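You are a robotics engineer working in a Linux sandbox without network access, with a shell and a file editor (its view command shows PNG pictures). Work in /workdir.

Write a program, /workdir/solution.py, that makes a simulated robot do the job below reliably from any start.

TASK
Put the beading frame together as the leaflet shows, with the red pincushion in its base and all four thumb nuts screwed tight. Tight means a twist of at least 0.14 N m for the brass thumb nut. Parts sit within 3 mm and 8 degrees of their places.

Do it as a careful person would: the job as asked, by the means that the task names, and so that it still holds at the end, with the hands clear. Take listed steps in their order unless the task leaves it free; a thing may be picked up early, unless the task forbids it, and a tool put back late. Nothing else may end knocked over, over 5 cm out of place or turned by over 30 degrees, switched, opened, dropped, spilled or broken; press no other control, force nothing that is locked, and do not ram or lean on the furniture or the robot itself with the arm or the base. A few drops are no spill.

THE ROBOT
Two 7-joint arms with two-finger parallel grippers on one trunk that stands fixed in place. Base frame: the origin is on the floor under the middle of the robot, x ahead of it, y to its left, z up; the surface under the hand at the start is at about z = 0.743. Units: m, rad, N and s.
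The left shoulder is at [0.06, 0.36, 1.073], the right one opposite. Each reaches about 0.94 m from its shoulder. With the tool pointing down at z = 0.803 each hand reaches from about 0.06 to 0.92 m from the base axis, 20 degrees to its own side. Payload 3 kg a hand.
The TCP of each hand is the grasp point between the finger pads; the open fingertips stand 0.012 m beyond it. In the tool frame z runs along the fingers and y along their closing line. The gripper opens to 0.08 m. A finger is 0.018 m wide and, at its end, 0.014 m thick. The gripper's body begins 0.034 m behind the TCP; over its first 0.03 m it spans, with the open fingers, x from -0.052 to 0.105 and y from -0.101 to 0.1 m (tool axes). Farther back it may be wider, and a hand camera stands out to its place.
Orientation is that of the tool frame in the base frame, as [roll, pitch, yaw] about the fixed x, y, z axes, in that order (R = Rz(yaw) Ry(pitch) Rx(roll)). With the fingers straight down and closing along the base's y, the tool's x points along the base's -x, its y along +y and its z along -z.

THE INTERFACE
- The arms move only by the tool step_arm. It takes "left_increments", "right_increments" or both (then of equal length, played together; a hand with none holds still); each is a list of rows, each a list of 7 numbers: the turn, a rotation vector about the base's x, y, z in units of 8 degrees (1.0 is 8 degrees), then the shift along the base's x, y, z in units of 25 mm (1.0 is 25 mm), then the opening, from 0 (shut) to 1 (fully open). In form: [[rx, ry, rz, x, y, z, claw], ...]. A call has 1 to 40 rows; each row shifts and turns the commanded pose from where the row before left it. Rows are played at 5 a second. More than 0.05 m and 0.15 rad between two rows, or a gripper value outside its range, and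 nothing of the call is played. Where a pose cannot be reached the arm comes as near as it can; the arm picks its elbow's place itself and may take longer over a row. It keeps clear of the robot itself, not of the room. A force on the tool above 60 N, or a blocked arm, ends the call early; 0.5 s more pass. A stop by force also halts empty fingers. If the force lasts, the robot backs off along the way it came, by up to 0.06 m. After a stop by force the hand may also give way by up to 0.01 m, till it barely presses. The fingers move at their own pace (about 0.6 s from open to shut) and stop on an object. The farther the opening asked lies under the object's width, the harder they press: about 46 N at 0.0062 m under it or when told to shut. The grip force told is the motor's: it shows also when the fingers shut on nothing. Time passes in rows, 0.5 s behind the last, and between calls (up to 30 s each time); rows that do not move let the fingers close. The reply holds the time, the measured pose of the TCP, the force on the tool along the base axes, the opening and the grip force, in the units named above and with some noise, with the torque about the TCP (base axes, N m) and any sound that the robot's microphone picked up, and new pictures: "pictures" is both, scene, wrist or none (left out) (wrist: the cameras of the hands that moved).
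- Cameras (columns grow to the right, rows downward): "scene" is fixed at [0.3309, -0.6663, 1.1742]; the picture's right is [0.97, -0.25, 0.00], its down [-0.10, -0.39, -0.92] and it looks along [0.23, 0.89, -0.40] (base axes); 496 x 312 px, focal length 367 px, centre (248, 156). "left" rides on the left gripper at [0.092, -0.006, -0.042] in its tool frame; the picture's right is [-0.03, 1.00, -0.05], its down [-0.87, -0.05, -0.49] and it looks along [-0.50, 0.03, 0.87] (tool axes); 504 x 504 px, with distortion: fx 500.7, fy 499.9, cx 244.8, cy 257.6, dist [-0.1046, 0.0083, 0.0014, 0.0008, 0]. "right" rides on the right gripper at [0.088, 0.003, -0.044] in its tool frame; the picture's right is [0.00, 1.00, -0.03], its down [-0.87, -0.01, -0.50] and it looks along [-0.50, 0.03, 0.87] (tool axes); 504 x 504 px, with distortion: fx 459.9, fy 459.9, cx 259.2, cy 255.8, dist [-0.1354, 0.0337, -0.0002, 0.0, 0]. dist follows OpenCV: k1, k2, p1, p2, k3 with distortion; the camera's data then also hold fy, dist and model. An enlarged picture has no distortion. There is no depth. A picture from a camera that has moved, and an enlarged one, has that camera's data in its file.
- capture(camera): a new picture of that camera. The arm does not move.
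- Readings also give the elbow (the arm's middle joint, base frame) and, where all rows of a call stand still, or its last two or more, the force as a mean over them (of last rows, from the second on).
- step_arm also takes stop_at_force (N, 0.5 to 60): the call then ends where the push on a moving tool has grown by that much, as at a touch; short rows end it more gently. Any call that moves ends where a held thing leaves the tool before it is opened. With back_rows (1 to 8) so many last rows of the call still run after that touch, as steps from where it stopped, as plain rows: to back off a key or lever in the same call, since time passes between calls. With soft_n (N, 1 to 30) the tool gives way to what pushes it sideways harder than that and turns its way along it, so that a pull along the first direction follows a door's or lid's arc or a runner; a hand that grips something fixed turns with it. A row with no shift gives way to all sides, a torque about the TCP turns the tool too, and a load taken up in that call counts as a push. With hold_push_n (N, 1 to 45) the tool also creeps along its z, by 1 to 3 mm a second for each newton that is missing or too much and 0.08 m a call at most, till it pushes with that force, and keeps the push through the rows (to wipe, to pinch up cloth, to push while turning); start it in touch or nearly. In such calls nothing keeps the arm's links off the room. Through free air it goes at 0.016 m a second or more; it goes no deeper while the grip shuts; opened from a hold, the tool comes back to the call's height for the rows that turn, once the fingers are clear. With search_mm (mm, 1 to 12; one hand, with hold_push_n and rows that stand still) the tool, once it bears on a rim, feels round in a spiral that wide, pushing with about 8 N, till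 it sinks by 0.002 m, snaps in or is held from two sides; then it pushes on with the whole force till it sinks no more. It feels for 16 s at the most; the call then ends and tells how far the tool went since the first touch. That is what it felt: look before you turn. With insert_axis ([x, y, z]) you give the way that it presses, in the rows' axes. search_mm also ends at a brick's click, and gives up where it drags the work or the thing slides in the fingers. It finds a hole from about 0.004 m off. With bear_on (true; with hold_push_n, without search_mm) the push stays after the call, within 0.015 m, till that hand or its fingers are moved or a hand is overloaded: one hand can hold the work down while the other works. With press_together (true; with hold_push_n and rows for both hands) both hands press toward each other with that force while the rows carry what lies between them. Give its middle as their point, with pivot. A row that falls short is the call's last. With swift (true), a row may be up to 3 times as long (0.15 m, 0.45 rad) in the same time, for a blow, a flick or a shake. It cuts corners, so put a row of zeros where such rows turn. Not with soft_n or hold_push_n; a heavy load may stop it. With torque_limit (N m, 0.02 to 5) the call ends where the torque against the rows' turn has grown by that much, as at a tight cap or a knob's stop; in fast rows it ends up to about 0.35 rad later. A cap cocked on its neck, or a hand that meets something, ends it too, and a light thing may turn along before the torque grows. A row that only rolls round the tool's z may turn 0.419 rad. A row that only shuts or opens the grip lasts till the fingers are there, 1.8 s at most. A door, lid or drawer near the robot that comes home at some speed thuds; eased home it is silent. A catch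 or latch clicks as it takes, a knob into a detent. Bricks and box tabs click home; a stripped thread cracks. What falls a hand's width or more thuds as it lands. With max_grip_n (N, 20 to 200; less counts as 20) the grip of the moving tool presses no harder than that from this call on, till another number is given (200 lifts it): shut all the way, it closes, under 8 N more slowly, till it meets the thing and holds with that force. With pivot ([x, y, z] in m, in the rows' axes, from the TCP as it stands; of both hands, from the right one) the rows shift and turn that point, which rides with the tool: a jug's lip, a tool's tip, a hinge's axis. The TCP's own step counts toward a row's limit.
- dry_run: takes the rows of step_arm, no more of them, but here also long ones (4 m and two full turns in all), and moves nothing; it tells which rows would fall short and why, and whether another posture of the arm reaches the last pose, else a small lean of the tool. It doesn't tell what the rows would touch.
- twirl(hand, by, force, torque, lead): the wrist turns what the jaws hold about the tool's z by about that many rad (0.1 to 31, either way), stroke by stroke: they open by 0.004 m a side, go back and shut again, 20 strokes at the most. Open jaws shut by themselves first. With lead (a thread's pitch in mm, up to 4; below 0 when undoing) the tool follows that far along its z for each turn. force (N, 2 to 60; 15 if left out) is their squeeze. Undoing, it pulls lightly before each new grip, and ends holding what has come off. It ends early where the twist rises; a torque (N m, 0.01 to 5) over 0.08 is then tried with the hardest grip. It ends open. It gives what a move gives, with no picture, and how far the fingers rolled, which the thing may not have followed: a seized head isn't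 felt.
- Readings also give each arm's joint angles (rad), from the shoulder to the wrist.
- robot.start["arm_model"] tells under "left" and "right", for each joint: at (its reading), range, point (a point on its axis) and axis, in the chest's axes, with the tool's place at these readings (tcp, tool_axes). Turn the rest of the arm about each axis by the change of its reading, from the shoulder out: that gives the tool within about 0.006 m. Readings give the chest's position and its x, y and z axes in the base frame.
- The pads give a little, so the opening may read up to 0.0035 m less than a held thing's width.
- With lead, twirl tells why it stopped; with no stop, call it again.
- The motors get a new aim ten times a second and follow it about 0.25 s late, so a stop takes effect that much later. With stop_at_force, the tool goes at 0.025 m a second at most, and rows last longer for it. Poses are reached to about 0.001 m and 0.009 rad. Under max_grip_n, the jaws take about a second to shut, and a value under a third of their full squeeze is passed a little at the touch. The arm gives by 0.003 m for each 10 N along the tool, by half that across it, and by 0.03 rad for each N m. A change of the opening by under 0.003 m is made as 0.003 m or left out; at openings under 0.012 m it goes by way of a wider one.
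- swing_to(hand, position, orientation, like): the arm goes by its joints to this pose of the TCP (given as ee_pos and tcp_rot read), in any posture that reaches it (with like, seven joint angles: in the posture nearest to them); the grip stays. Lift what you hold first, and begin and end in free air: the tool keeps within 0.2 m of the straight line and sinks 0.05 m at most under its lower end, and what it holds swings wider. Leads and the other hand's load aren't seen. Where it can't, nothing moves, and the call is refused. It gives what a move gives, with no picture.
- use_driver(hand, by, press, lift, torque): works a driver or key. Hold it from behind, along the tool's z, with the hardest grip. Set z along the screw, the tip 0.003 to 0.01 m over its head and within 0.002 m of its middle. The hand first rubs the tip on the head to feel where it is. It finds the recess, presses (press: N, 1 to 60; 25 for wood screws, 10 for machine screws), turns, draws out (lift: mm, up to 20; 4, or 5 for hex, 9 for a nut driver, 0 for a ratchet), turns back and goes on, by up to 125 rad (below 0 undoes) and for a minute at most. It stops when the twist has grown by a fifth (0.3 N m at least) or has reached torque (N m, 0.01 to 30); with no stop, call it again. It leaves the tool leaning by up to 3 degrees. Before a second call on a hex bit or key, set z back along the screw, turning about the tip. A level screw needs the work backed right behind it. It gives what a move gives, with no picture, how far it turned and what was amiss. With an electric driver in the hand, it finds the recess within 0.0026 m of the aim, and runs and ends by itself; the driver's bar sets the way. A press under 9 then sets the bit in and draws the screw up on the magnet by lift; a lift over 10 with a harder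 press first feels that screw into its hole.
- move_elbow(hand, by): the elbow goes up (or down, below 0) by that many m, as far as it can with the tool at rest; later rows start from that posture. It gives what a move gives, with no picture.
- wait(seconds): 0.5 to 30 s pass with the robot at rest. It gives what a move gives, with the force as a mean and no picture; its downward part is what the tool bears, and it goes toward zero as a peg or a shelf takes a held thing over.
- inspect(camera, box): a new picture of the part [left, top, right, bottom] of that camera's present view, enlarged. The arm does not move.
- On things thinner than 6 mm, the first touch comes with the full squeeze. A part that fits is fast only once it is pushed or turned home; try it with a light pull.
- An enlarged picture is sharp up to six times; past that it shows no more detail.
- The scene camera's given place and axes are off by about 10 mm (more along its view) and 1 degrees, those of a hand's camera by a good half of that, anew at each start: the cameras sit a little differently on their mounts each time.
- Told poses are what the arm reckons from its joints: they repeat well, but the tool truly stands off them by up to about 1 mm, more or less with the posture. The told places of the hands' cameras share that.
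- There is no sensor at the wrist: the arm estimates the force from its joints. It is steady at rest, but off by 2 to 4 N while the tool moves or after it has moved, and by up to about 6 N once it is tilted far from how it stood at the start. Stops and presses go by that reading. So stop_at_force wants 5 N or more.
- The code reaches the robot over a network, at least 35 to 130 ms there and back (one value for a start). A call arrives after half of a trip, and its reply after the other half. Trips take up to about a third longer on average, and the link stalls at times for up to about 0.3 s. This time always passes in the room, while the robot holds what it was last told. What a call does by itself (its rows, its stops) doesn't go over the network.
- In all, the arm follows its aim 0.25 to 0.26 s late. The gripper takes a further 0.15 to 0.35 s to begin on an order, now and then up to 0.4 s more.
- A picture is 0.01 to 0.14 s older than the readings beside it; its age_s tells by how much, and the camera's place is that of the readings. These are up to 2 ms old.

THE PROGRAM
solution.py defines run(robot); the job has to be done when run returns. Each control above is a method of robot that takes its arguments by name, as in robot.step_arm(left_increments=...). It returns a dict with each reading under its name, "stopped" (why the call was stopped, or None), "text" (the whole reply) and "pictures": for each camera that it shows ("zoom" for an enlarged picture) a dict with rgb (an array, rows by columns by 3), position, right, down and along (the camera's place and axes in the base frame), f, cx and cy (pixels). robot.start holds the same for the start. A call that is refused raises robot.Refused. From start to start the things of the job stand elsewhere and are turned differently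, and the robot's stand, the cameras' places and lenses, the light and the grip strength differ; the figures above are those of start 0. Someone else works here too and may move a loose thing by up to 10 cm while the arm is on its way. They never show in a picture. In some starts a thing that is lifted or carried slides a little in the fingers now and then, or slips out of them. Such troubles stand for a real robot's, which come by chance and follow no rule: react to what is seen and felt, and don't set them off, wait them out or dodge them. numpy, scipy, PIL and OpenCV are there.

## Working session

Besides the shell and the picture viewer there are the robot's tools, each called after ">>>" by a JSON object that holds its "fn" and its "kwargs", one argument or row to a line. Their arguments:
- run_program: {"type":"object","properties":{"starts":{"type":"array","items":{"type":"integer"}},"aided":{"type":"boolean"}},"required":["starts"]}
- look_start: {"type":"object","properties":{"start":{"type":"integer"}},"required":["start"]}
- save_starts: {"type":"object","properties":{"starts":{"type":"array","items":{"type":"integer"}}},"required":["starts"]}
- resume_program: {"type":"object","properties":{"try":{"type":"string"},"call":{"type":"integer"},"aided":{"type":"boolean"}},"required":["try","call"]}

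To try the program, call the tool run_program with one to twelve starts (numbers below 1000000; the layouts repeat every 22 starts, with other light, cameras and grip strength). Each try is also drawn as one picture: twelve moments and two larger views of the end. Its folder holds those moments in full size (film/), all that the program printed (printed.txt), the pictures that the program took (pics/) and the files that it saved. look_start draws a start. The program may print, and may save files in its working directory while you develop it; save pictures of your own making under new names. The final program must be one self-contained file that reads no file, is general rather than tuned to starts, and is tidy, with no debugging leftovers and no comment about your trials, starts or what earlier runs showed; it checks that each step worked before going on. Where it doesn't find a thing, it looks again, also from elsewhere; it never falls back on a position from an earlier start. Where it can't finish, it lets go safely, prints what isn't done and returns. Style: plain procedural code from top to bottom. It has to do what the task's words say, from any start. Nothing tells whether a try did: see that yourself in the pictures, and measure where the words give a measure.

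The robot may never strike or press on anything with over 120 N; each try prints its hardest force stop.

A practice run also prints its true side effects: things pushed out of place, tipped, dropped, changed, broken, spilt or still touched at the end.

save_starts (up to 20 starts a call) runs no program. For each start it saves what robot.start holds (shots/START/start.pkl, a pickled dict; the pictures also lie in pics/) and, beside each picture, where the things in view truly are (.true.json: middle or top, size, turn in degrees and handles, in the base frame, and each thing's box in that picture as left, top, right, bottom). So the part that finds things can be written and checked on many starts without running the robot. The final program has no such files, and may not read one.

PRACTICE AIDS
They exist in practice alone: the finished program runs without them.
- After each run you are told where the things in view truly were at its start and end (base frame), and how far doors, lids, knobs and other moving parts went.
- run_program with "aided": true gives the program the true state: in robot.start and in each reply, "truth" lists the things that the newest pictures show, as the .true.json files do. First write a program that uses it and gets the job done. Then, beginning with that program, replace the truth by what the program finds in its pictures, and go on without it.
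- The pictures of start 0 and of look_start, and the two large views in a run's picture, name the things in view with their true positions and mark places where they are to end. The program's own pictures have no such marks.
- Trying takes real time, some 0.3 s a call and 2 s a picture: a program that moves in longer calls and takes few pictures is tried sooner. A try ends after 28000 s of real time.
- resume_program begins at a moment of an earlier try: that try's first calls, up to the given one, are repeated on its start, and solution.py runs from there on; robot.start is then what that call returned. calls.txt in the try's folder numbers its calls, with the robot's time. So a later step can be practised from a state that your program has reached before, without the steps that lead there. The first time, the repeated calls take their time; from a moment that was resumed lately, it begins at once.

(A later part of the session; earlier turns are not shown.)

```bash
cd /workdir && wc -l src/*.py dev/*.py && df -h . && ls runs | tail -30
```

```text
   100 src/10_base.py
   107 src/15_shapes.py
   184 src/20_arm.py
   147 src/30_cam.py
   204 src/40_fit.py
    83 src/50_relief.py
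   249 src/55_find.py
   214 src/60_room.py
   193 src/65_plan.py
   331 src/70_act.py
   122 src/80_nuts.py
    85 src/90_main.py
    54 dev/collect.py
    17 dev/e2.py
    16 dev/e3.py
    17 dev/e4.py
    73 dev/exp1.py
    50 dev/log.py
    10 dev/n1.py
    16 dev/n2.py
    17 dev/run1.py
    29 dev/t1.py
  2318 total
Filesystem      Size  Used Avail Use% Mounted on
/dev/vda        252G  7.4G   74G  10% /
014_start0
015_start0
016_start0
017_start1
017_start15
017_start2
017_start3
017_start5
017_start6
017_start8
017_start9
018_start0
019_start0
020_start17
021_start1
021_start10
021_start15
021_start21
021_start4
021_start6
021_start7
022_start1
022_start10
022_start11
022_start12
022_start15
022_start21
022_start4
022_start7
023_start11
```

```bash
cd /workdir && cat src/10_base.py src/15_shapes.py src/20_arm.py
```

```text
"""Assembles the beading frame: pincushion, four legs, two slats, two rollers, four thumb nuts."""
import contextlib
import itertools

import cv2
import numpy as np
from scipy import ndimage
from scipy.fft import fft2, ifft2
from scipy.optimize import least_squares, linear_sum_assignment
from scipy.spatial.transform import Rotation

HANDS = ("left", "right")
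OTHER = {"left": "right", "right": "left"}
SIDE = {"left": 1.0, "right": -1.0}
X, Y, Z = np.eye(3)
DOWN = np.diag([-1.0, 1.0, -1.0])
MM = 0.001
DEG = np.pi / 180
NOMINAL_TABLE = 0.743


# ---------------------------------------------------------------- poses (4 x 4 matrices)

def unit(v):
    return v / np.maximum(np.linalg.norm(v, axis=-1, keepdims=True), 1e-12)


def length(v):
    return np.linalg.norm(v, axis=-1)


def dot(a, b):
    return (a * b).sum(-1)


def wrap(angle, period=2 * np.pi):
    return (angle + period / 2) % period - period / 2


def turn(vector):
    return Rotation.from_rotvec(vector).as_matrix()


def turn_vector(rot):
    return Rotation.from_matrix(rot).as_rotvec()


def turn_between(a, b):
    axis = np.cross(a, b)
    return unit(axis) * np.arctan2(length(axis), dot(a, b))


def pose(place=(0, 0, 0), rot=np.eye(3)):
    place, rot = np.asarray(place, float), np.asarray(rot, float)
    out = np.zeros(np.broadcast_shapes(place.shape[:-1], rot.shape[:-2]) + (4, 4))
    out[..., :3, :3], out[..., :3, 3], out[..., 3, 3] = rot, place, 1
    return out


def place_of(frame):
    return frame[..., :3, 3]


def rot_of(frame):
    return frame[..., :3, :3]


def inverse(frame):
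    return np.linalg.inv(frame)


def shifted(frame, by):
    return pose(place_of(frame) + by, rot_of(frame))


def nudged(frame, change):
    """The frame after a small turn and shift in its own axes."""
    return frame @ pose(change[..., 3:6], turn(change[..., :3]))


def spun(frame, centre, angles):
    """The frame's poses after turns by those angles, clockwise from above, round the centre."""
    return pose(centre, turn(-np.reshape(angles, (-1, 1)) * Z)) @ pose(-centre) @ frame


def rotate(frame, vectors):
    return vectors @ np.swapaxes(rot_of(frame), -1, -2)


def apply(frame, points):
    points = np.asarray(points, float)
    if points.ndim == 1:
        return rot_of(frame) @ points + place_of(frame)
    return rotate(frame, points) + place_of(frame)[..., None, :]


def grid(*axes):
    return np.stack(np.meshgrid(*axes, indexing="ij"), -1).reshape(-1, len(axes))


# ---------------------------------------------------------------- shapes of the parts

# Millimetres at scale 1. Solids are (form, middle, half sizes). A "rod" runs along x; a "post" runs
# along z and has its lower and upper radius for half sizes.
# Holes are (form, middle of the rim, half width, side that it opens to).
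DRAWINGS = {
    "base": {"solids": [("box", (0, 0, -13), (120, 90, 13))],
             "holes": [("box", (0, 0, 0), 5.7, 1)] + [("box", (x, y, 0), 6.6, 1) for x in (-95, 95) for y in (-65, 65)]},
    "leg": {"solids": [("box", (0, 0, 30), (10, 10, 30)), ("box", (0, 0, -6.8), (6, 6, 8.8)),
                       ("post", (0, 0, 73.8), (3, 3, 13.8)), ("post", (0, 0, 88.2), (3, 1.9, 0.6))],
            "holes": []},
    "slat": {"solids": [("box", (0, 0, 0), (83, 12.1, 5))],
             "holes": [("post", (x, 0, 5 * side), 3.8, side) for x in (-65, 65) for side in (-1, 1)]},
    "roller": {"solids": [("rod", (0, 0, 0), (75.4, 11.5, 11.5))] + [("box", (x, 0, 0), (20, 11.1, 6)) for x in (-95, 95)],
               "holes": [("post", (x, 0, 6 * side), 3.8, side) for x in (-95, 95) for side in (-1, 1)]},
    "nut": {"solids": [("post", (0, 0, 1.25), (13, 13, 4.75)), ("post", (0, 0, 6.5), (13, 12.05, 0.5)),
                       ("post", (0, 0, -5.25), (9, 13, 1.75))],
            "holes": [("post", (0, 0, -7), 4.1, -1)]},
    "cushion": {"solids": [("ball", (0, 0, 19.2), (21.7, 21.7, 14.3)), ("post", (0, 0, 4), (15, 16.3, 4)),
                           ("post", (0, 0, -7.5), (5, 5, 7.5)), ("post", (0, 0, 33.3), (5.1, 5.1, 0.3))],
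                "holes": []},
}
CORNER, OUTLINE, RIM, ROUNDED = 0, 1, 2, 3
ROUNDING = 0.95 * MM
STUD_TIP = 88.8 * MM


def ring(count, phase=0.0):
    angles = (np.arange(count) + phase) * 2 * np.pi / count
    return np.c_[np.cos(angles), np.sin(angles), np.zeros(count)]


def spread(half):
    count = int(np.clip(half / 1.5, min(5, half + 0.5), 24))
    return ((np.arange(count) + 1) / (count + 1) * 2 - 1)[:, None] * half


def solid_edges(form, half):
    """Samples of a solid's edges: point, direction, the normals of both faces, and the kind of edge."""
    if form == "box":
        for axis, one, two in itertools.product(range(3), (-1, 1), (-1, 1)):
            along, first, second = np.roll(np.eye(3), -axis, axis=0) * [[1], [one], [two]]
            yield (first + second) * half + spread(half[axis]) * along, along, first, second, ROUNDED
    elif form == "post":
        lower, upper, height = half
        out, slope = ring(int(np.clip(upper * 3, 16, 36))), Z * (lower - upper) / (2 * height)
        yield out * upper + Z * height, np.cross(Z, out), out if height > 1 else Z, Z, CORNER
        if height > 1:
            yield out * lower - Z * height, np.cross(Z, out), unit(out + slope), -Z, CORNER
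            for level in spread(height):
                yield (ring(32) * np.interp(level, [-height, height], [lower, upper]) + level * Z, Z,
                       ring(32, -0.5) + slope, ring(32, 0.5) + slope, OUTLINE)
    elif form == "rod":
        for *vectors, kind in solid_edges("post", np.roll(half, -1)):
            yield *(np.roll(v, 1, axis=-1) for v in vectors), kind
    else:
        def globe(latitude, phase=0.0):
            return ring(24, phase) * np.cos(latitude * DEG) + Z * np.sin(latitude * DEG)
        for level in range(-75, 76, 15):
            for first, second in ((globe(level, -0.5), globe(level, 0.5)), (globe(level - 7.5), globe(level + 7.5))):
                yield globe(level) * half, np.zeros(3), unit(first / half), unit(second / half), OUTLINE


def hole_edges(form, half, side):
    if form == "box":
        for out in ring(4):
            yield out * half + spread(half) * np.cross(Z, out), np.cross(side * Z, out), side * Z, side * Z, RIM
    else:
        yield ring(20) * half, np.cross(side * Z, ring(20)), side * Z, side * Z, RIM


def skin_points(solids):
    """Points close together on the surface of the solids."""
    points = np.vstack([middle + grid(*(np.linspace(-size, size, int(size / 0.0007) + 2) for size in half)) for _, middle, half in solids])
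    return points[abs(distance_to(solids, points) + 0.0006) < 0.0007]


def make_shape(drawing, scale, skin=False):
    samples = []
    for form, middle, half in drawing["solids"]:
        samples += [(middle, *edge) for edge in solid_edges(form, np.array(half, float))]
    for form, middle, half, side in drawing["holes"]:
        samples += [(middle, *edge) for edge in hole_edges(form, half, side)]
    rows = np.vstack([np.hstack(np.broadcast_arrays((point + middle) * scale * MM, *rest)) for middle, point, *rest in samples])
    solids = [(form, np.array(middle) * scale * MM, np.array(half) * scale * MM) for form, middle, half in drawing["solids"]]
    return {"solids": solids, "skin": skin_points(solids) if skin else None, "points": rows[:, :3],
            "directions": rows[:, 3:6], "normals": (rows[:, 6:9], rows[:, 9:12]), "kinds": rows[:, 12]}


def distance_to(solids, points):
    """Signed distance of points, given in the solids' own frame, from the nearest of the solids."""
    nearest = np.full(points.shape[:-1], np.inf)
    for form, middle, half in solids:
        x, y, z = np.moveaxis(abs(points - middle), -1, 0)
        if form == "box":
            gaps = [x - half[0], y - half[1], z - half[2]]
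        elif form == "post":
            gaps = [np.hypot(x, y) - np.interp(points[..., 2] - middle[2], [-half[2], half[2]], half[:2]), z - half[2]]
        elif form == "rod":
            gaps = [x - half[0], np.hypot(y, z) - half[2]]
        else:
            gaps = [length(points - middle) * (1 - 1 / (length((points - middle) / half) + 1e-9))]
        outside = np.sqrt(sum(np.maximum(gap, 0) ** 2 for gap in gaps))
        nearest = np.minimum(nearest, outside + np.minimum(np.max(gaps, axis=0), 0))
    return nearest


# ---------------------------------------------------------------- the arms

UPPER_ARM, FOREARM, FOREARM_BEND = 0.3266, 0.3928, 0.2116
WRIST_OFFSET, TOOL_LENGTH = 0.088, 0.207
LONGEST_SPAN = 0.71
ROLL_RANGE = (-3.55, 1.98)
FULL_OPENING = 0.08


def shoulder(hand):
    return np.array([0.06, 0.36 * SIDE[hand], 1.073])


def arm_shape(hand, tip, along):
    """Elbow, wrist, forearm direction and wrist offset direction of an arm that keeps its elbow up."""
    flange = tip - TOOL_LENGTH * along
    forearm = unit((flange - shoulder(hand)) * [1, 1, 0]) - 0.35 * Z
    for _ in range(5):
        outward = unit(forearm - dot(forearm, along)[..., None] * along)
        wrist = flange - WRIST_OFFSET * outward
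        line = unit(wrist - shoulder(hand))
        span = np.clip(length(wrist - shoulder(hand)), 0.1, UPPER_ARM + FOREARM - 1e-6)[..., None]
        part = (span ** 2 + UPPER_ARM ** 2 - FOREARM ** 2) / (2 * span)
        elbow = shoulder(hand) + part * line + np.sqrt(UPPER_ARM ** 2 - part ** 2) * unit(Z - line * line[..., 2:])
        link = unit(wrist - elbow)
        forearm = np.cos(FOREARM_BEND) * link - np.sin(FOREARM_BEND) * unit(Z - link * link[..., 2:])
    return elbow, wrist, forearm, outward


def wrist_roll(hand, tool):
    """The angle of the last joint at that tool pose."""
    along, back = tool[..., :3, 2], -tool[..., :3, 0]
    outward = arm_shape(hand, place_of(tool), along)[3]
    angle = SIDE[hand] * np.arctan2(dot(np.cross(back, outward), along), dot(back, outward))
    return wrap(angle - np.mean(ROLL_RANGE)) + np.mean(ROLL_RANGE)


def rolled(hand, tip, along, roll):
    """The tool pose with that tip, direction and angle of the last joint."""
    outward = arm_shape(hand, tip, along)[3]
    across = SIDE[hand] * np.sin(roll) * np.cross(along, outward) - np.cos(roll) * outward
    return pose(tip, np.stack([across, np.cross(along, across), along], -1))


def strain(hand, tool):
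    """0 where the arm reaches the tool pose with ease, 1 or more where it does not reach it."""
    along = tool[..., :3, 2]
    _, wrist, forearm, _ = arm_shape(hand, place_of(tool), along)
    span = length(wrist - shoulder(hand))
    radius = length((wrist - shoulder(hand))[..., :2])
    bend = np.arccos(np.clip(dot(forearm, along), -1, 1))
    roll = abs(wrist_roll(hand, tool) - np.mean(ROLL_RANGE)) - np.ptp(ROLL_RANGE) / 2
    twist = np.arccos(np.clip(dot(unit(np.cross(forearm, along)), unit(np.cross(Z, forearm))), -1, 1))
    return np.max([1 + (span - LONGEST_SPAN) / 0.05, (0.30 - radius) / 0.08, (0.55 - bend) / 0.25,
                   (twist - 0.9) / 0.6, 1 + roll / 0.3, 0 * span], axis=0)


def tool_path(hand, start, end):
    """Tool poses along the straight line, turning the way that keeps the last joint in its range."""
    rolls = wrist_roll(hand, start), wrist_roll(hand, end)
    shift = place_of(end) - place_of(start)
    twist = turn_vector(rot_of(end) @ rot_of(start).T)
    steps = int(max(length(shift) / 0.035, length(twist) / 0.11, abs(rolls[1] - rolls[0]) / 0.11)) + 1
    share = np.linspace(0, 1, steps + 1)[1:, None]
    tips = place_of(start) + share * shift
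    if abs(rolls[1] - rolls[0]) < 1.0:
        return pose(tips, turn(share * twist) @ rot_of(start))
    along = turn(share * turn_between(start[:3, 2], end[:3, 2])) @ start[:3, 2]
    return rolled(hand, tips, along, rolls[0] + share * (rolls[1] - rolls[0]))


def joint_axes(job, hand):
    """Direction and a point of each joint's axis as the arm stands now."""
    model, chain, axes = job["now"]["arm_model"][hand], pose(job["now"]["chest position"]), []
    for axis, point, change in zip(unit(np.array(model["axis"])), np.array(model["point"]),
                                   np.subtract(job["now"][hand + "_joint angles"], model["at"])):
        axes.append((rotate(chain, axis), apply(chain, point)))
        chain = chain @ pose(point, turn(axis * change)) @ pose(-point)
    return axes


def call(job, control, **arguments):
    reply = getattr(job["robot"], control)(**arguments)
    job["now"].update(reply)
    job["at_rest"] = control in ("wait", "inspect")
    return reply


def tool_pose(job, hand):
    now = job["now"]
    return pose(now[hand + "_ee_pos"], Rotation.from_euler("xyz", now[hand + "_tcp_rot"]).as_matrix())


def holding(job, hand):
    return job["held"] if job["held"] and job["held"]["hand"] == hand else None


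def apart(one, two):
    return length(place_of(one) - place_of(two)) > 0.006 or length(turn_vector(rot_of(one) @ rot_of(two).T)) > 0.06


def follow(job, hand, path, exact=True, **options):
    """Plays the tool poses as rows. Tells whether a stop that the options ask for ended the move."""
    rows, last = [], job["aim"][hand]
    for tool in path:
        twist, shift = turn_vector(rot_of(tool) @ rot_of(last).T), place_of(tool) - place_of(last)
        only_rolls = length(shift) + length(np.cross(twist, tool[:3, 2])) < 1e-9
        parts = int(max(length(twist) / (0.4 if only_rolls else 0.14), length(shift) / 0.045)) + 1
        rows += [[*(twist / (8 * DEG) / parts), *(shift / 0.025 / parts), job["opening"][hand] / FULL_OPENING]] * parts
        last = tool
    for first in range(0, len(rows), 40):
        stopped = call(job, "step_arm", **{hand + "_increments": np.round(rows[first:first + 40], 7).tolist()}, **options)["stopped"]
        if stopped:
            break
    reached = tool_pose(job, hand)
    job["aim"][hand] = reached if stopped or apart(reached, last) or "hold_push_n" in options else last
    if (held := holding(job, hand)) and (job["now"][hand + "_grip_width"] < 0.5 * held["width"] or "left the tool" in str(stopped)):
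        job.update(held=None, last_seen=place_of(reached), searches=0)
        job["opening"][hand] = FULL_OPENING
        raise RuntimeError(f"the {held['kind']} left the fingers")
    if (stopped or exact and apart(reached, last)) and not options.keys() & {"stop_at_force", "torque_limit", "hold_push_n"}:
        raise RuntimeError(f"the {hand} hand did not get there: {stopped or 'out of reach'}")
    return bool(stopped)


def move(job, hand, tool, **options):
    return follow(job, hand, tool_path(hand, job["aim"][hand], tool), **options)


def lift_elbow(job, hand):
    """Brings the elbow back up if it has swung out, since reach and clearance are planned with it up."""
    tool = job["aim"][hand]
    if job["now"][hand + "_elbow"][2] < arm_shape(hand, place_of(tool), tool[:3, 2])[0][2] - 0.022:
        call(job, "move_elbow", hand=hand, by=0.4)
        job["aim"][hand] = tool_pose(job, hand)


def centre_elbow(job, hand):
    """Brings the elbow exactly over the line from shoulder to wrist. The hand has to be in free air."""
    lift_elbow(job, hand)
    tool, angles = job["aim"][hand], job["now"][hand + "_joint angles"]
    x, y, _ = arm_shape(hand, place_of(tool), tool[:3, 2])[1] - shoulder(hand)
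    if abs(angles[2]) > 0.18:
        with contextlib.suppress(job["robot"].Refused):
            call(job, "swing_to", hand=hand, position=place_of(tool).tolist(),
                 orientation=Rotation.from_matrix(rot_of(tool)).as_euler("xyz").tolist(),
                 like=[float(-SIDE[hand] * np.arctan2(y, x)), angles[1], 0.0, *angles[3:]])


def wall_gap(job, points):
    foot, normal = job["wall"]
    return (foot - points) @ normal


def cruise(job, hand, path):
    """Follows a path through free air. Near the wall it goes bit by bit, so that the elbow cannot drift out."""
    tight = wall_gap(job, arm_shape(hand, place_of(path), path[:, :3, 2])[0]).min() < 0.3
    for piece in np.array_split(path, 1 + tight * (len(path) // 7)):
        if tight:
            centre_elbow(job, hand)
        follow(job, hand, piece, exact=False)
    (centre_elbow if tight else lift_elbow)(job, hand)


def cruise_to(job, hand, tool):
    cruise(job, hand, tool_path(hand, job["aim"][hand], tool))


def settle(job, hand, tool, tolerance=0.3 * MM, **options):
    """Moves to the pose and takes out the sideways error that friction in the joints leaves."""
    for _ in range(6):
        if move(job, hand, tool, **options):
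            return True
        reached = tool_pose(job, hand)
        shift, twist = place_of(reached) - place_of(tool), turn_vector(rot_of(reached) @ rot_of(tool).T)
        if length(shift[:2]) < tolerance and abs(twist[2]) < tolerance / 0.08:
            break
        job["aim"][hand] = pose(place_of(tool) + 0.6 * shift, turn(0.5 * twist) @ rot_of(tool))
    return False


def set_opening(job, hand, opening, **options):
    job["opening"][hand] = min(opening, FULL_OPENING)
    follow(job, hand, [job["aim"][hand]], **options)
```

```bash
cd /workdir && cat src/30_cam.py src/40_fit.py
```

```text
# ---------------------------------------------------------------- cameras

def told_frame(picture):
    left, _, right = np.linalg.svd(np.array([picture["right"], picture["down"], picture["along"]]).T)
    return pose(picture["position"], left @ right)


def camera_in_tool(job, hand):
    told = np.mean(job["told_mounts"][hand], axis=0)
    left, _, right = np.linalg.svd(rot_of(told))
    return pose(place_of(told), left @ right) @ job["mount_error"][hand]


def raw_pixels(job, hand, tool, points):
    """Where the points lie in the hand camera's whole picture at that tool pose."""
    lens = job["lens"][hand]
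    local = apply(inverse(tool @ camera_in_tool(job, hand)), points)
    flat = local[..., :2] / np.maximum(local[..., 2:], 0.01)
    radius = np.minimum(dot(flat, flat), 1.0)[..., None]
    k1, k2 = lens.get("dist", (0, 0))[:2]
    return flat * (1 + k1 * radius + k2 * radius ** 2) * lens["f"] + [lens["cx"], lens["cy"]]


def open_pixels(job, hand, view, tool, with_load=True):
    """1 for the pixels that neither the fingers nor their load cover, else 0."""
    box = grid(*[(-1, 1)] * 3)
    aside = job["now"][hand + "_grip_width"] / 2
    blocks = [grid((-0.011, 0.011), side * np.array([aside, aside + 0.022]), (-0.034, 0.014)) for side in (-1, 1)]
    if with_load and (held := holding(job, hand)):
        blocks += [apply(held["frame"], middle + box * (half + 0.002)) for _, middle, half in job["shapes"][held["kind"]]["solids"]]
    mask = np.ones(view["rgb"].shape[:2], np.float32)
    for block in blocks:
        cv2.fillConvexPoly(mask, cv2.convexHull(np.int32(np.clip(project(view, apply(tool, block)), -3e4, 3e4))), 0)
    return mask


def picture(job, hand, points=None, of_load=False):
    """An undistorted picture from the hand's camera, enlarged to the points if there are any."""
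    if not job["at_rest"]:
        call(job, "wait", seconds=0.8)
    size = np.array(job["lens"][hand]["rgb"].shape[1::-1])
    low, side = np.zeros(2), size.min()
    if points is not None:
        pixels = np.clip(raw_pixels(job, hand, tool_pose(job, hand), points), 0, size)
        side = np.clip(np.ptp(pixels, axis=0).max(), side / 5, side)
        low = np.clip((pixels.min(0) + pixels.max(0) - side) / 2, 0, size - side)
    shot = call(job, "inspect", camera=hand, box=[int(v) for v in (*low, *(low + side))])["pictures"]["zoom"]
    told = told_frame(shot)
    job["told_mounts"][hand].append(inverse(tool_pose(job, hand)) @ told)
    view = {"rgb": np.asarray(shot["rgb"]), "hand": hand, "told": told, "frame": told @ job["mount_error"][hand],
            "f": shot["f"], "centre": np.array([shot["cx"], shot["cy"]]) - 0.5, "joints": joint_axes(job, hand)}
    return {**view, "open": open_pixels(job, hand, view, tool_pose(job, hand), not of_load)}


def project(view, points):
    local = (points - place_of(view["frame"])) @ rot_of(view["frame"])
    return local[..., :2] / np.maximum(local[..., 2:], 1e-3) * view["f"] + view["centre"]


def on_level(view, pixels, z):
    """Where the rays through the pixels meet the height z."""
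    flat = (np.asarray(pixels, float) - view["centre"]) / view["f"]
    rays = rotate(view["frame"], np.concatenate([flat, np.ones_like(flat[..., :1])], -1))
    eye = place_of(view["frame"])
    return eye + rays * (z - eye[2]) / np.minimum(rays[..., 2:], -0.05)


def in_picture(view, pixels, margin=2):
    return np.all((pixels > margin) & (pixels < np.array(view["rgb"].shape[1::-1]) - 1 - margin), axis=-1)


def shows(view, points, margin=4):
    pixels = project(view, points)
    return in_picture(view, pixels, margin) & (sample(view["open"], pixels) > 0.5)


def looking(job, hand, eye, target, roll=0.0):
    """The tool pose that puts the camera at eye, looking at the target."""
    along = unit(np.asarray(target, float) - eye)
    level = np.stack([np.cos(roll), np.sin(roll), np.zeros_like(roll)], -1)
    right = unit(np.cross(level, along))
    frame = pose(eye, np.stack(np.broadcast_arrays(right, np.cross(along, right), along), -1))
    return frame @ inverse(camera_in_tool(job, hand))


def parked(job, hand):
    return job["aim"][hand][2, 3] > 1.45


def park(job, hand):
    """Takes the hand high up before its shoulder, out of the other arm's way."""
    if not parked(job, hand):
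        (travel if "maps" in job else cruise_to)(job, hand, pose([0.45, 0.36 * SIDE[hand], 1.2], DOWN))
        move(job, hand, pose([0.31, 0.38 * SIDE[hand], 1.5], DOWN), exact=False)


def survey(job):
    """Overlapping pictures from high above, as far to each side of the base as the kit may lie."""
    views, best = [], (job["base"], None, 9.0) if "base" in job else (pose([0.68, 0, 0]), None, 0.0)
    for hand, extent in (("left", 0.33), ("right", 0.42)):
        park(job, OTHER[hand])
        park(job, hand)
        for index in range(8 if hand == "left" else 6):
            aside, farther = 0.10 + 0.07 * index, 0.6 * np.clip(best[0][0, 3] - 0.66, 0, 0.15)
            if index > 3 and (best[2] < 0.1 or aside > SIDE[hand] * best[0][1, 3] + extent):
                break
            eye_x, eye_z, target_x = (0.42, 1.30, 0.55) if index % 2 else (0.56, 1.26, 0.74)
            eye = np.array([eye_x + farther, SIDE[hand] * aside, eye_z])
            target = [target_x + farther, SIDE[hand] * (0.03 + 0.09 * index), NOMINAL_TABLE]
            cruise_to(job, hand, within_reach(hand, looking(job, hand, eye, target)))
            views.append(picture(job, hand))
            best = max(best, spot_base(views[-1]), key=lambda found: found[2])
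    return views, best[0] if best[2] > 0.1 else None


def views_round_base(job, hand, base):
    """Pictures of the base from several sides, with the hand pointing at it and rolling about its own axis."""
    target, side, views = place_of(base), SIDE[hand], []
    corners = apply(base, grid([-0.125, 0.125], [-0.095, 0.095], [0]))
    leans = grid(np.linspace(-0.8, 0.8, 17), np.linspace(-0.8, 0.8, 17), [0])
    leans = leans[length(leans) <= 0.81]
    for distance, lean, rolls in ((0.31, (0, 0), (1.4, 0, -1.5, -3)), (0.33, (0.5, -0.3), (-2.2,)),
                                  (0.42, (0.4, 0.5), (-2.8, -0.8, 1.2)), (0.33, (-0.3, 0.5), (0,))):
        options = []
        for extra in (0, 0.04, 0.08, 0.12, 0.16):
            along = unit(leans - Z)
            tips = target - (distance + extra) * along
            tools = np.array([rolled(hand, tips, along, roll) for roll in rolls])
            lowest = tips[:, 2] - 0.1 * length(along[:, :2]) + 0.03
            misfit = length(leans[:, :2] - np.multiply(lean, [1, -side])) + 3 * extra
            misfit += 10 * np.maximum(strain(hand, tools).max(0) - 0.8, 0) + 100 * np.maximum(1.05 - np.minimum(lowest, tips[:, 2] - 0.012), 0)
            options.append((misfit.min(), tools[:, misfit.argmin()]))
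        for tool in min(options, key=lambda option: option[0])[1]:
            cruise_to(job, hand, tool)
            views.append(picture(job, hand, corners))
    return views


def new_job(robot):
    job = {"robot": robot, "now": dict(robot.start), "lens": dict(robot.start["pictures"]), "at_rest": True, "held": None,
           "mount_error": {hand: np.eye(4) for hand in HANDS}, "opening": {hand: FULL_OPENING for hand in HANDS},
           "wall": (shoulder("left") + 0.2 * Y, Y)}
    job["aim"] = {hand: tool_pose(job, hand) for hand in HANDS}
    job["told_mounts"] = {hand: [inverse(job["aim"][hand]) @ told_frame(job["lens"][hand])] for hand in HANDS}
    return job


# ---------------------------------------------------------------- fitting shapes to the edges in pictures

MIX = np.float32([[1 / 3, 1 / 3, 1 / 3], [1.3, -1.3, 0], [0.5, 0.5, -1]])


def shades(view, blur):
    """Brightness and two colour differences, blurred by about that many pixels."""
    level = int(np.clip(np.round(2 * np.log2(max(blur, 0.1) / 0.7)), 0, 7))
    cache = view.setdefault("shades", {})
    if level not in cache:
        cache[level] = cv2.GaussianBlur(cv2.transform(np.float32(view["rgb"]), MIX), (0, 0), 0.7 * 2 ** (level / 2))
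    return cache[level]


def sample(image, pixels):
    flat = pixels.reshape(-1, 2).astype(np.float32)
    rows = np.resize(flat, (len(flat) // 1024 + 1, 1024, 2))
    values = cv2.remap(image, rows, None, cv2.INTER_LINEAR, borderMode=cv2.BORDER_REPLICATE)
    return values.reshape((-1,) + image.shape[2:])[:len(flat)].reshape(pixels.shape[:-1] + image.shape[2:])


def hidden(points, eye, solids):
    """Whether the solids block the way from the points to the eye."""
    ways = np.multiply.outer(np.geomspace(1.2 * MM, 0.12, 26), unit(eye - points))
    return (distance_to(solids, points + ways) < -0.2 * MM).any(0)


def visible_edges(shape, frame, eye):
    """Edge samples that face the eye: their places, their sideways directions as seen from there, their kinds."""
    eye = apply(inverse(frame), eye)
    sight = unit(eye - shape["points"])
    first, second = (dot(normal, sight) for normal in shape["normals"])
    keep = np.flatnonzero(np.where(shape["kinds"] == OUTLINE, first * second < 0, np.maximum(first, second) > 0.1))
    keep = keep[~hidden(shape["points"][keep], eye, shape["solids"])]
    across = np.where((shape["kinds"] == OUTLINE)[:, None], sum(shape["normals"]), np.cross(shape["directions"], sight))
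    across = unit(across - dot(across, sight)[:, None] * sight)
    corner = sum(shape["normals"])
    out = np.where((first * second < 0)[:, None], across * np.sign(dot(across, corner))[:, None], unit(corner))
    points = shape["points"] + (shape["kinds"] == ROUNDED)[:, None] * ROUNDING * (out - corner)
    return apply(frame, points[keep]), rotate(frame, across[keep]), shape["kinds"][keep]


def measure_edges(view, points, across, kinds, reach):
    """How far sideways of each sample the picture shows an edge, and how plainly (0 to 1)."""
    pixel = np.median(length(points - place_of(view["frame"]))) / view["f"]
    reach = max(reach, 1.5 * pixel)
    blur = max(0.7 * pixel, reach / 7)
    offsets = np.linspace(-1.2, 1.2, 25) * reach
    along = unit(np.cross(across, points - place_of(view["frame"])))[:, None] * blur
    line = points[:, None] + across[:, None] * offsets[:, None]
    image = shades(view, blur / pixel)
    step = across[:, None] * blur
    a, b, c, d = (sample(image, project(view, line + i * step + j * along)) for i in (-1, 1) for j in (-1, 1))
    change, drift = (c + d - a - b) / 2, (b + d - a - c) / 2
    strength = np.where((kinds == RIM)[:, None], change[..., 0], length(change)) - 0.7 * length(drift)
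    before, middle, after = strength[:, :-2], strength[:, 1:-1], strength[:, 2:]
    plain = np.where((middle >= before) & (middle > after), np.maximum(middle, 0), 0)
    plain = plain ** 2 / (plain ** 2 + 7.0 ** 2)
    best = np.arange(len(points)), (plain * np.maximum(middle, 0) ** 0.25 * np.exp(-(offsets[1:-1] / reach) ** 2)).argmax(1)
    fine = (after[best] - before[best]) / np.maximum(2 * (2 * middle[best] - before[best] - after[best]), 1e-6)
    return offsets[1:-1][best[1]] + np.clip(fine, -0.5, 0.5) * 0.1 * reach, plain[best], pixel


def collect_edges(views, shape, frame, reach, covers=()):
    """Per view: (view, places, sideways directions, offsets, plainness, pixel size) of the shape's edges."""
    found = []
    for view in views:
        eye = place_of(view["frame"])
        points, across, kinds = visible_edges(shape, frame, eye)
        keep = shows(view, points)
        for solids, where in covers:
            keep[keep] = ~hidden(apply(inverse(where), points[keep]), apply(inverse(where), eye), solids)
        if keep.sum() > 5:
            found.append((view, points[keep], across[keep], *measure_edges(view, points[keep], across[keep], kinds[keep], reach)))
    return found


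def robust_step(rows, offsets, weights, noise, slack, drift):
    """Least squares that discounts outliers and keeps drift + step within about slack."""
    step = np.zeros(rows.shape[1])
    for widen in (3, 2, 1, 1):
        trust = weights / noise ** 2 / (1 + ((offsets - rows @ step) / (widen * noise)) ** 2) ** 2 / 6
        step = np.linalg.solve(rows.T @ (rows * trust[:, None]) + np.diag(slack ** -2.0),
                               rows.T @ (trust * offsets) - drift / slack ** 2)
    return step


def motion_rows(points, across, frame):
    """How a turn and shift of the frame, in its own axes, moves each point sideways."""
    return np.c_[np.cross(points - place_of(frame), across) @ rot_of(frame), across @ rot_of(frame)]


def fit(views, shape, guess, reaches, slack, covers=(), pivot=np.eye(4)):
    """Refines a pose, by about slack in the pivot's axes. Gives it and the share of edges that the pictures confirm."""
    frame, drift = guess, np.zeros(6)
    for reach in reaches:
        found = collect_edges(views, shape, frame, reach * MM, covers)
        if not found:
            return guess, 0.0
        points, across, offsets, plain = (np.concatenate([edges[k] for edges in found]) for k in (1, 2, 3, 4))
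        noise = np.concatenate([np.full(len(edges[1]), max(0.3 * reach * MM, 0.5 * edges[5])) for edges in found])
        rows = motion_rows(points, across, frame @ pivot)
        step = robust_step(rows, offsets, plain, noise, np.asarray(slack), drift)
        frame, drift = nudged(frame @ pivot, step) @ inverse(pivot), drift + step
    return frame, float(np.mean(plain * np.exp(-0.5 * ((offsets - rows @ step) / (1.3 * noise)) ** 2)))


def peaks(image, spacing, count):
    rows, columns = np.nonzero(image == ndimage.maximum_filter(image, spacing))
    order = np.argsort(-image[rows, columns])[:count]
    return rows[order], columns[order]


def dark_spots(view, width, z, count=40):
    """Places of the small dark spots in a picture, taken to lie at height z, and their contrast."""
    blur = 0.3 * width * view["f"] * -view["frame"][2, 2] / (view["frame"][2, 3] - z)
    light = cv2.GaussianBlur(np.log(view["rgb"].astype(np.float32).mean(-1) + 12), (0, 0), 0.6 * blur)
    size = 2 * int(2.8 * blur + 1) + 1
    depth = cv2.morphologyEx(light, cv2.MORPH_BLACKHAT, np.ones((size, size), np.uint8))
    for line in (np.ones((1, size)), np.ones((size, 1)), np.eye(size), np.eye(size)[::-1]):
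        depth = np.minimum(depth, cv2.morphologyEx(light, cv2.MORPH_BLACKHAT, line.astype(np.uint8)))
    depth = cv2.GaussianBlur(depth, (0, 0), blur)
    rows, columns = peaks(depth, size, count)
    return on_level(view, np.c_[columns, rows], z), depth[rows, columns]


def spot_base(view):
    """A rough pose of the base from the pattern of its five sockets in one picture, and how plain that is."""
    spots, contrast = dark_spots(view, 12.5 * MM, NOMINAL_TABLE + 25 * MM)
    half_angle = np.arctan2(65, 95)
    best = None, None, 0.0
    for (middle, centre), (_, corner) in itertools.permutations(enumerate(spots), 2):
        arm = corner - centre
        if 0.092 < length(arm) < 0.135:
            other = turn(-2 * half_angle * Z) @ arm
            gaps = length(spots - (centre + np.array([arm, -arm, other, -other]))[:, None])
            members = [middle, *gaps.argmin(1)]
            score = np.sort(contrast[members])[:3].mean() * np.exp(-(gaps.min(1).max() / 0.006) ** 2)
            if score > best[2]:
                best = pose(centre, turn((np.arctan2(arm[1], arm[0]) - half_angle) * Z)), length(arm) / 0.1151, score
    return best


def sight_sockets(view, base, scale):
    """Which of the base's sockets a picture shows, and where they are in the camera's frame."""
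    sockets = np.array([hole[1] for hole in DRAWINGS["base"]["holes"]]) * MM * scale
    spots, contrast = dark_spots(view, 12.5 * MM, base[2, 3])
    misses = spots - apply(base, sockets)[:, None]
    merit = contrast * np.exp(-(length(misses) / 0.025) ** 2)
    seen = (merit.max(1) > 0.05) & in_picture(view, project(view, spots[merit.argmax(1)]), 15)
    if seen.sum() < 3:
        return None
    pixels = project(view, spots[merit.argmax(1)][seen])
    change = least_squares(lambda c: np.r_[(project(view, apply(nudged(base, c), sockets[seen])) - pixels).ravel(), 30 * c],
                           np.zeros(6)).x
    frame, score = fit([dict(view)], rims_only(make_shape(DRAWINGS["base"], scale)), nudged(base, change), (3, 2, 1, 1), [0.05] * 6)
    return (seen, apply(inverse(view["frame"]) @ frame, sockets[seen])) if score > 0.55 else None


def calibrate(job, views, base):
    """Finds how both hand cameras truly sit, the base's pose and the kit's scale from pictures of the base."""
    sockets, scale = np.array([hole[1] for hole in DRAWINGS["base"]["holes"]]) * MM, 0.965
    sightings = [(view, *found) for view in views if (found := sight_sockets(view, base, scale))]
    if any(sum(view["hand"] == hand for view, *_ in sightings) < 5 for hand in HANDS):
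        return False
    errors = {hand: np.eye(4) for hand in HANDS}
    # Unknowns: the base and its scale, each hand's camera mount and joint offsets, and a little jitter per picture.
    slack = np.r_[1e-6, 1e-6, [0.05] * 5, np.tile([0.02] * 6 + [0.0015] * 6, 2),
                  np.tile([0.0002] * 3 + [0.0001] * 3, len(sightings))]
    for noise in (20, 5, 3, 2, 2):
        rows, offsets = [], []
        for index, (view, seen, local) in enumerate(sightings):
            camera, first = view["told"] @ errors[view["hand"]], 7 + 12 * HANDS.index(view["hand"])
            points = apply(base, sockets[seen] * scale)
            for axis in rot_of(camera).T[:2]:
                across = unit(np.cross(rotate(camera, local), axis))
                block = np.zeros((len(points), len(slack)))
                block[:, :7] = np.c_[motion_rows(points, across, base), dot(points - place_of(base), across)]
                for column in (first, 31 + 6 * index):
                    block[:, column:column + 6] = -motion_rows(points, across, camera)
                for joint, (direction, pivot) in enumerate(view["joints"][:6]):
                    block[:, first + 6 + joint] = -dot(np.cross(direction, points - pivot), across)
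                rows.append(block)
                offsets.append(dot(apply(camera, local) - points, across))
        step = robust_step(np.vstack(rows), np.concatenate(offsets), 5000.0, noise * MM, slack, 0)
        errors = {hand: nudged(errors[hand], step[7 + 12 * k:13 + 12 * k]) for k, hand in enumerate(HANDS)}
        base, scale = nudged(base, step[:6]), scale * (1 + step[6])
    for view in views:
        view["frame"] = view["told"] @ errors[view["hand"]]
    job.update(mount_error=errors, base=base, scale=scale, table=base[2, 3] - 26 * MM * scale,
               shapes={kind: make_shape(drawing, scale, skin=True) for kind, drawing in DRAWINGS.items()})
    return True


def only(shape, keep):
    """The shape with some of its edge samples."""
    return {**shape, **{key: shape[key][keep] for key in ("points", "directions", "kinds")},
            "normals": tuple(normal[keep] for normal in shape["normals"])}


def rims_only(shape):
    return only(shape, shape["kinds"] == RIM)
```

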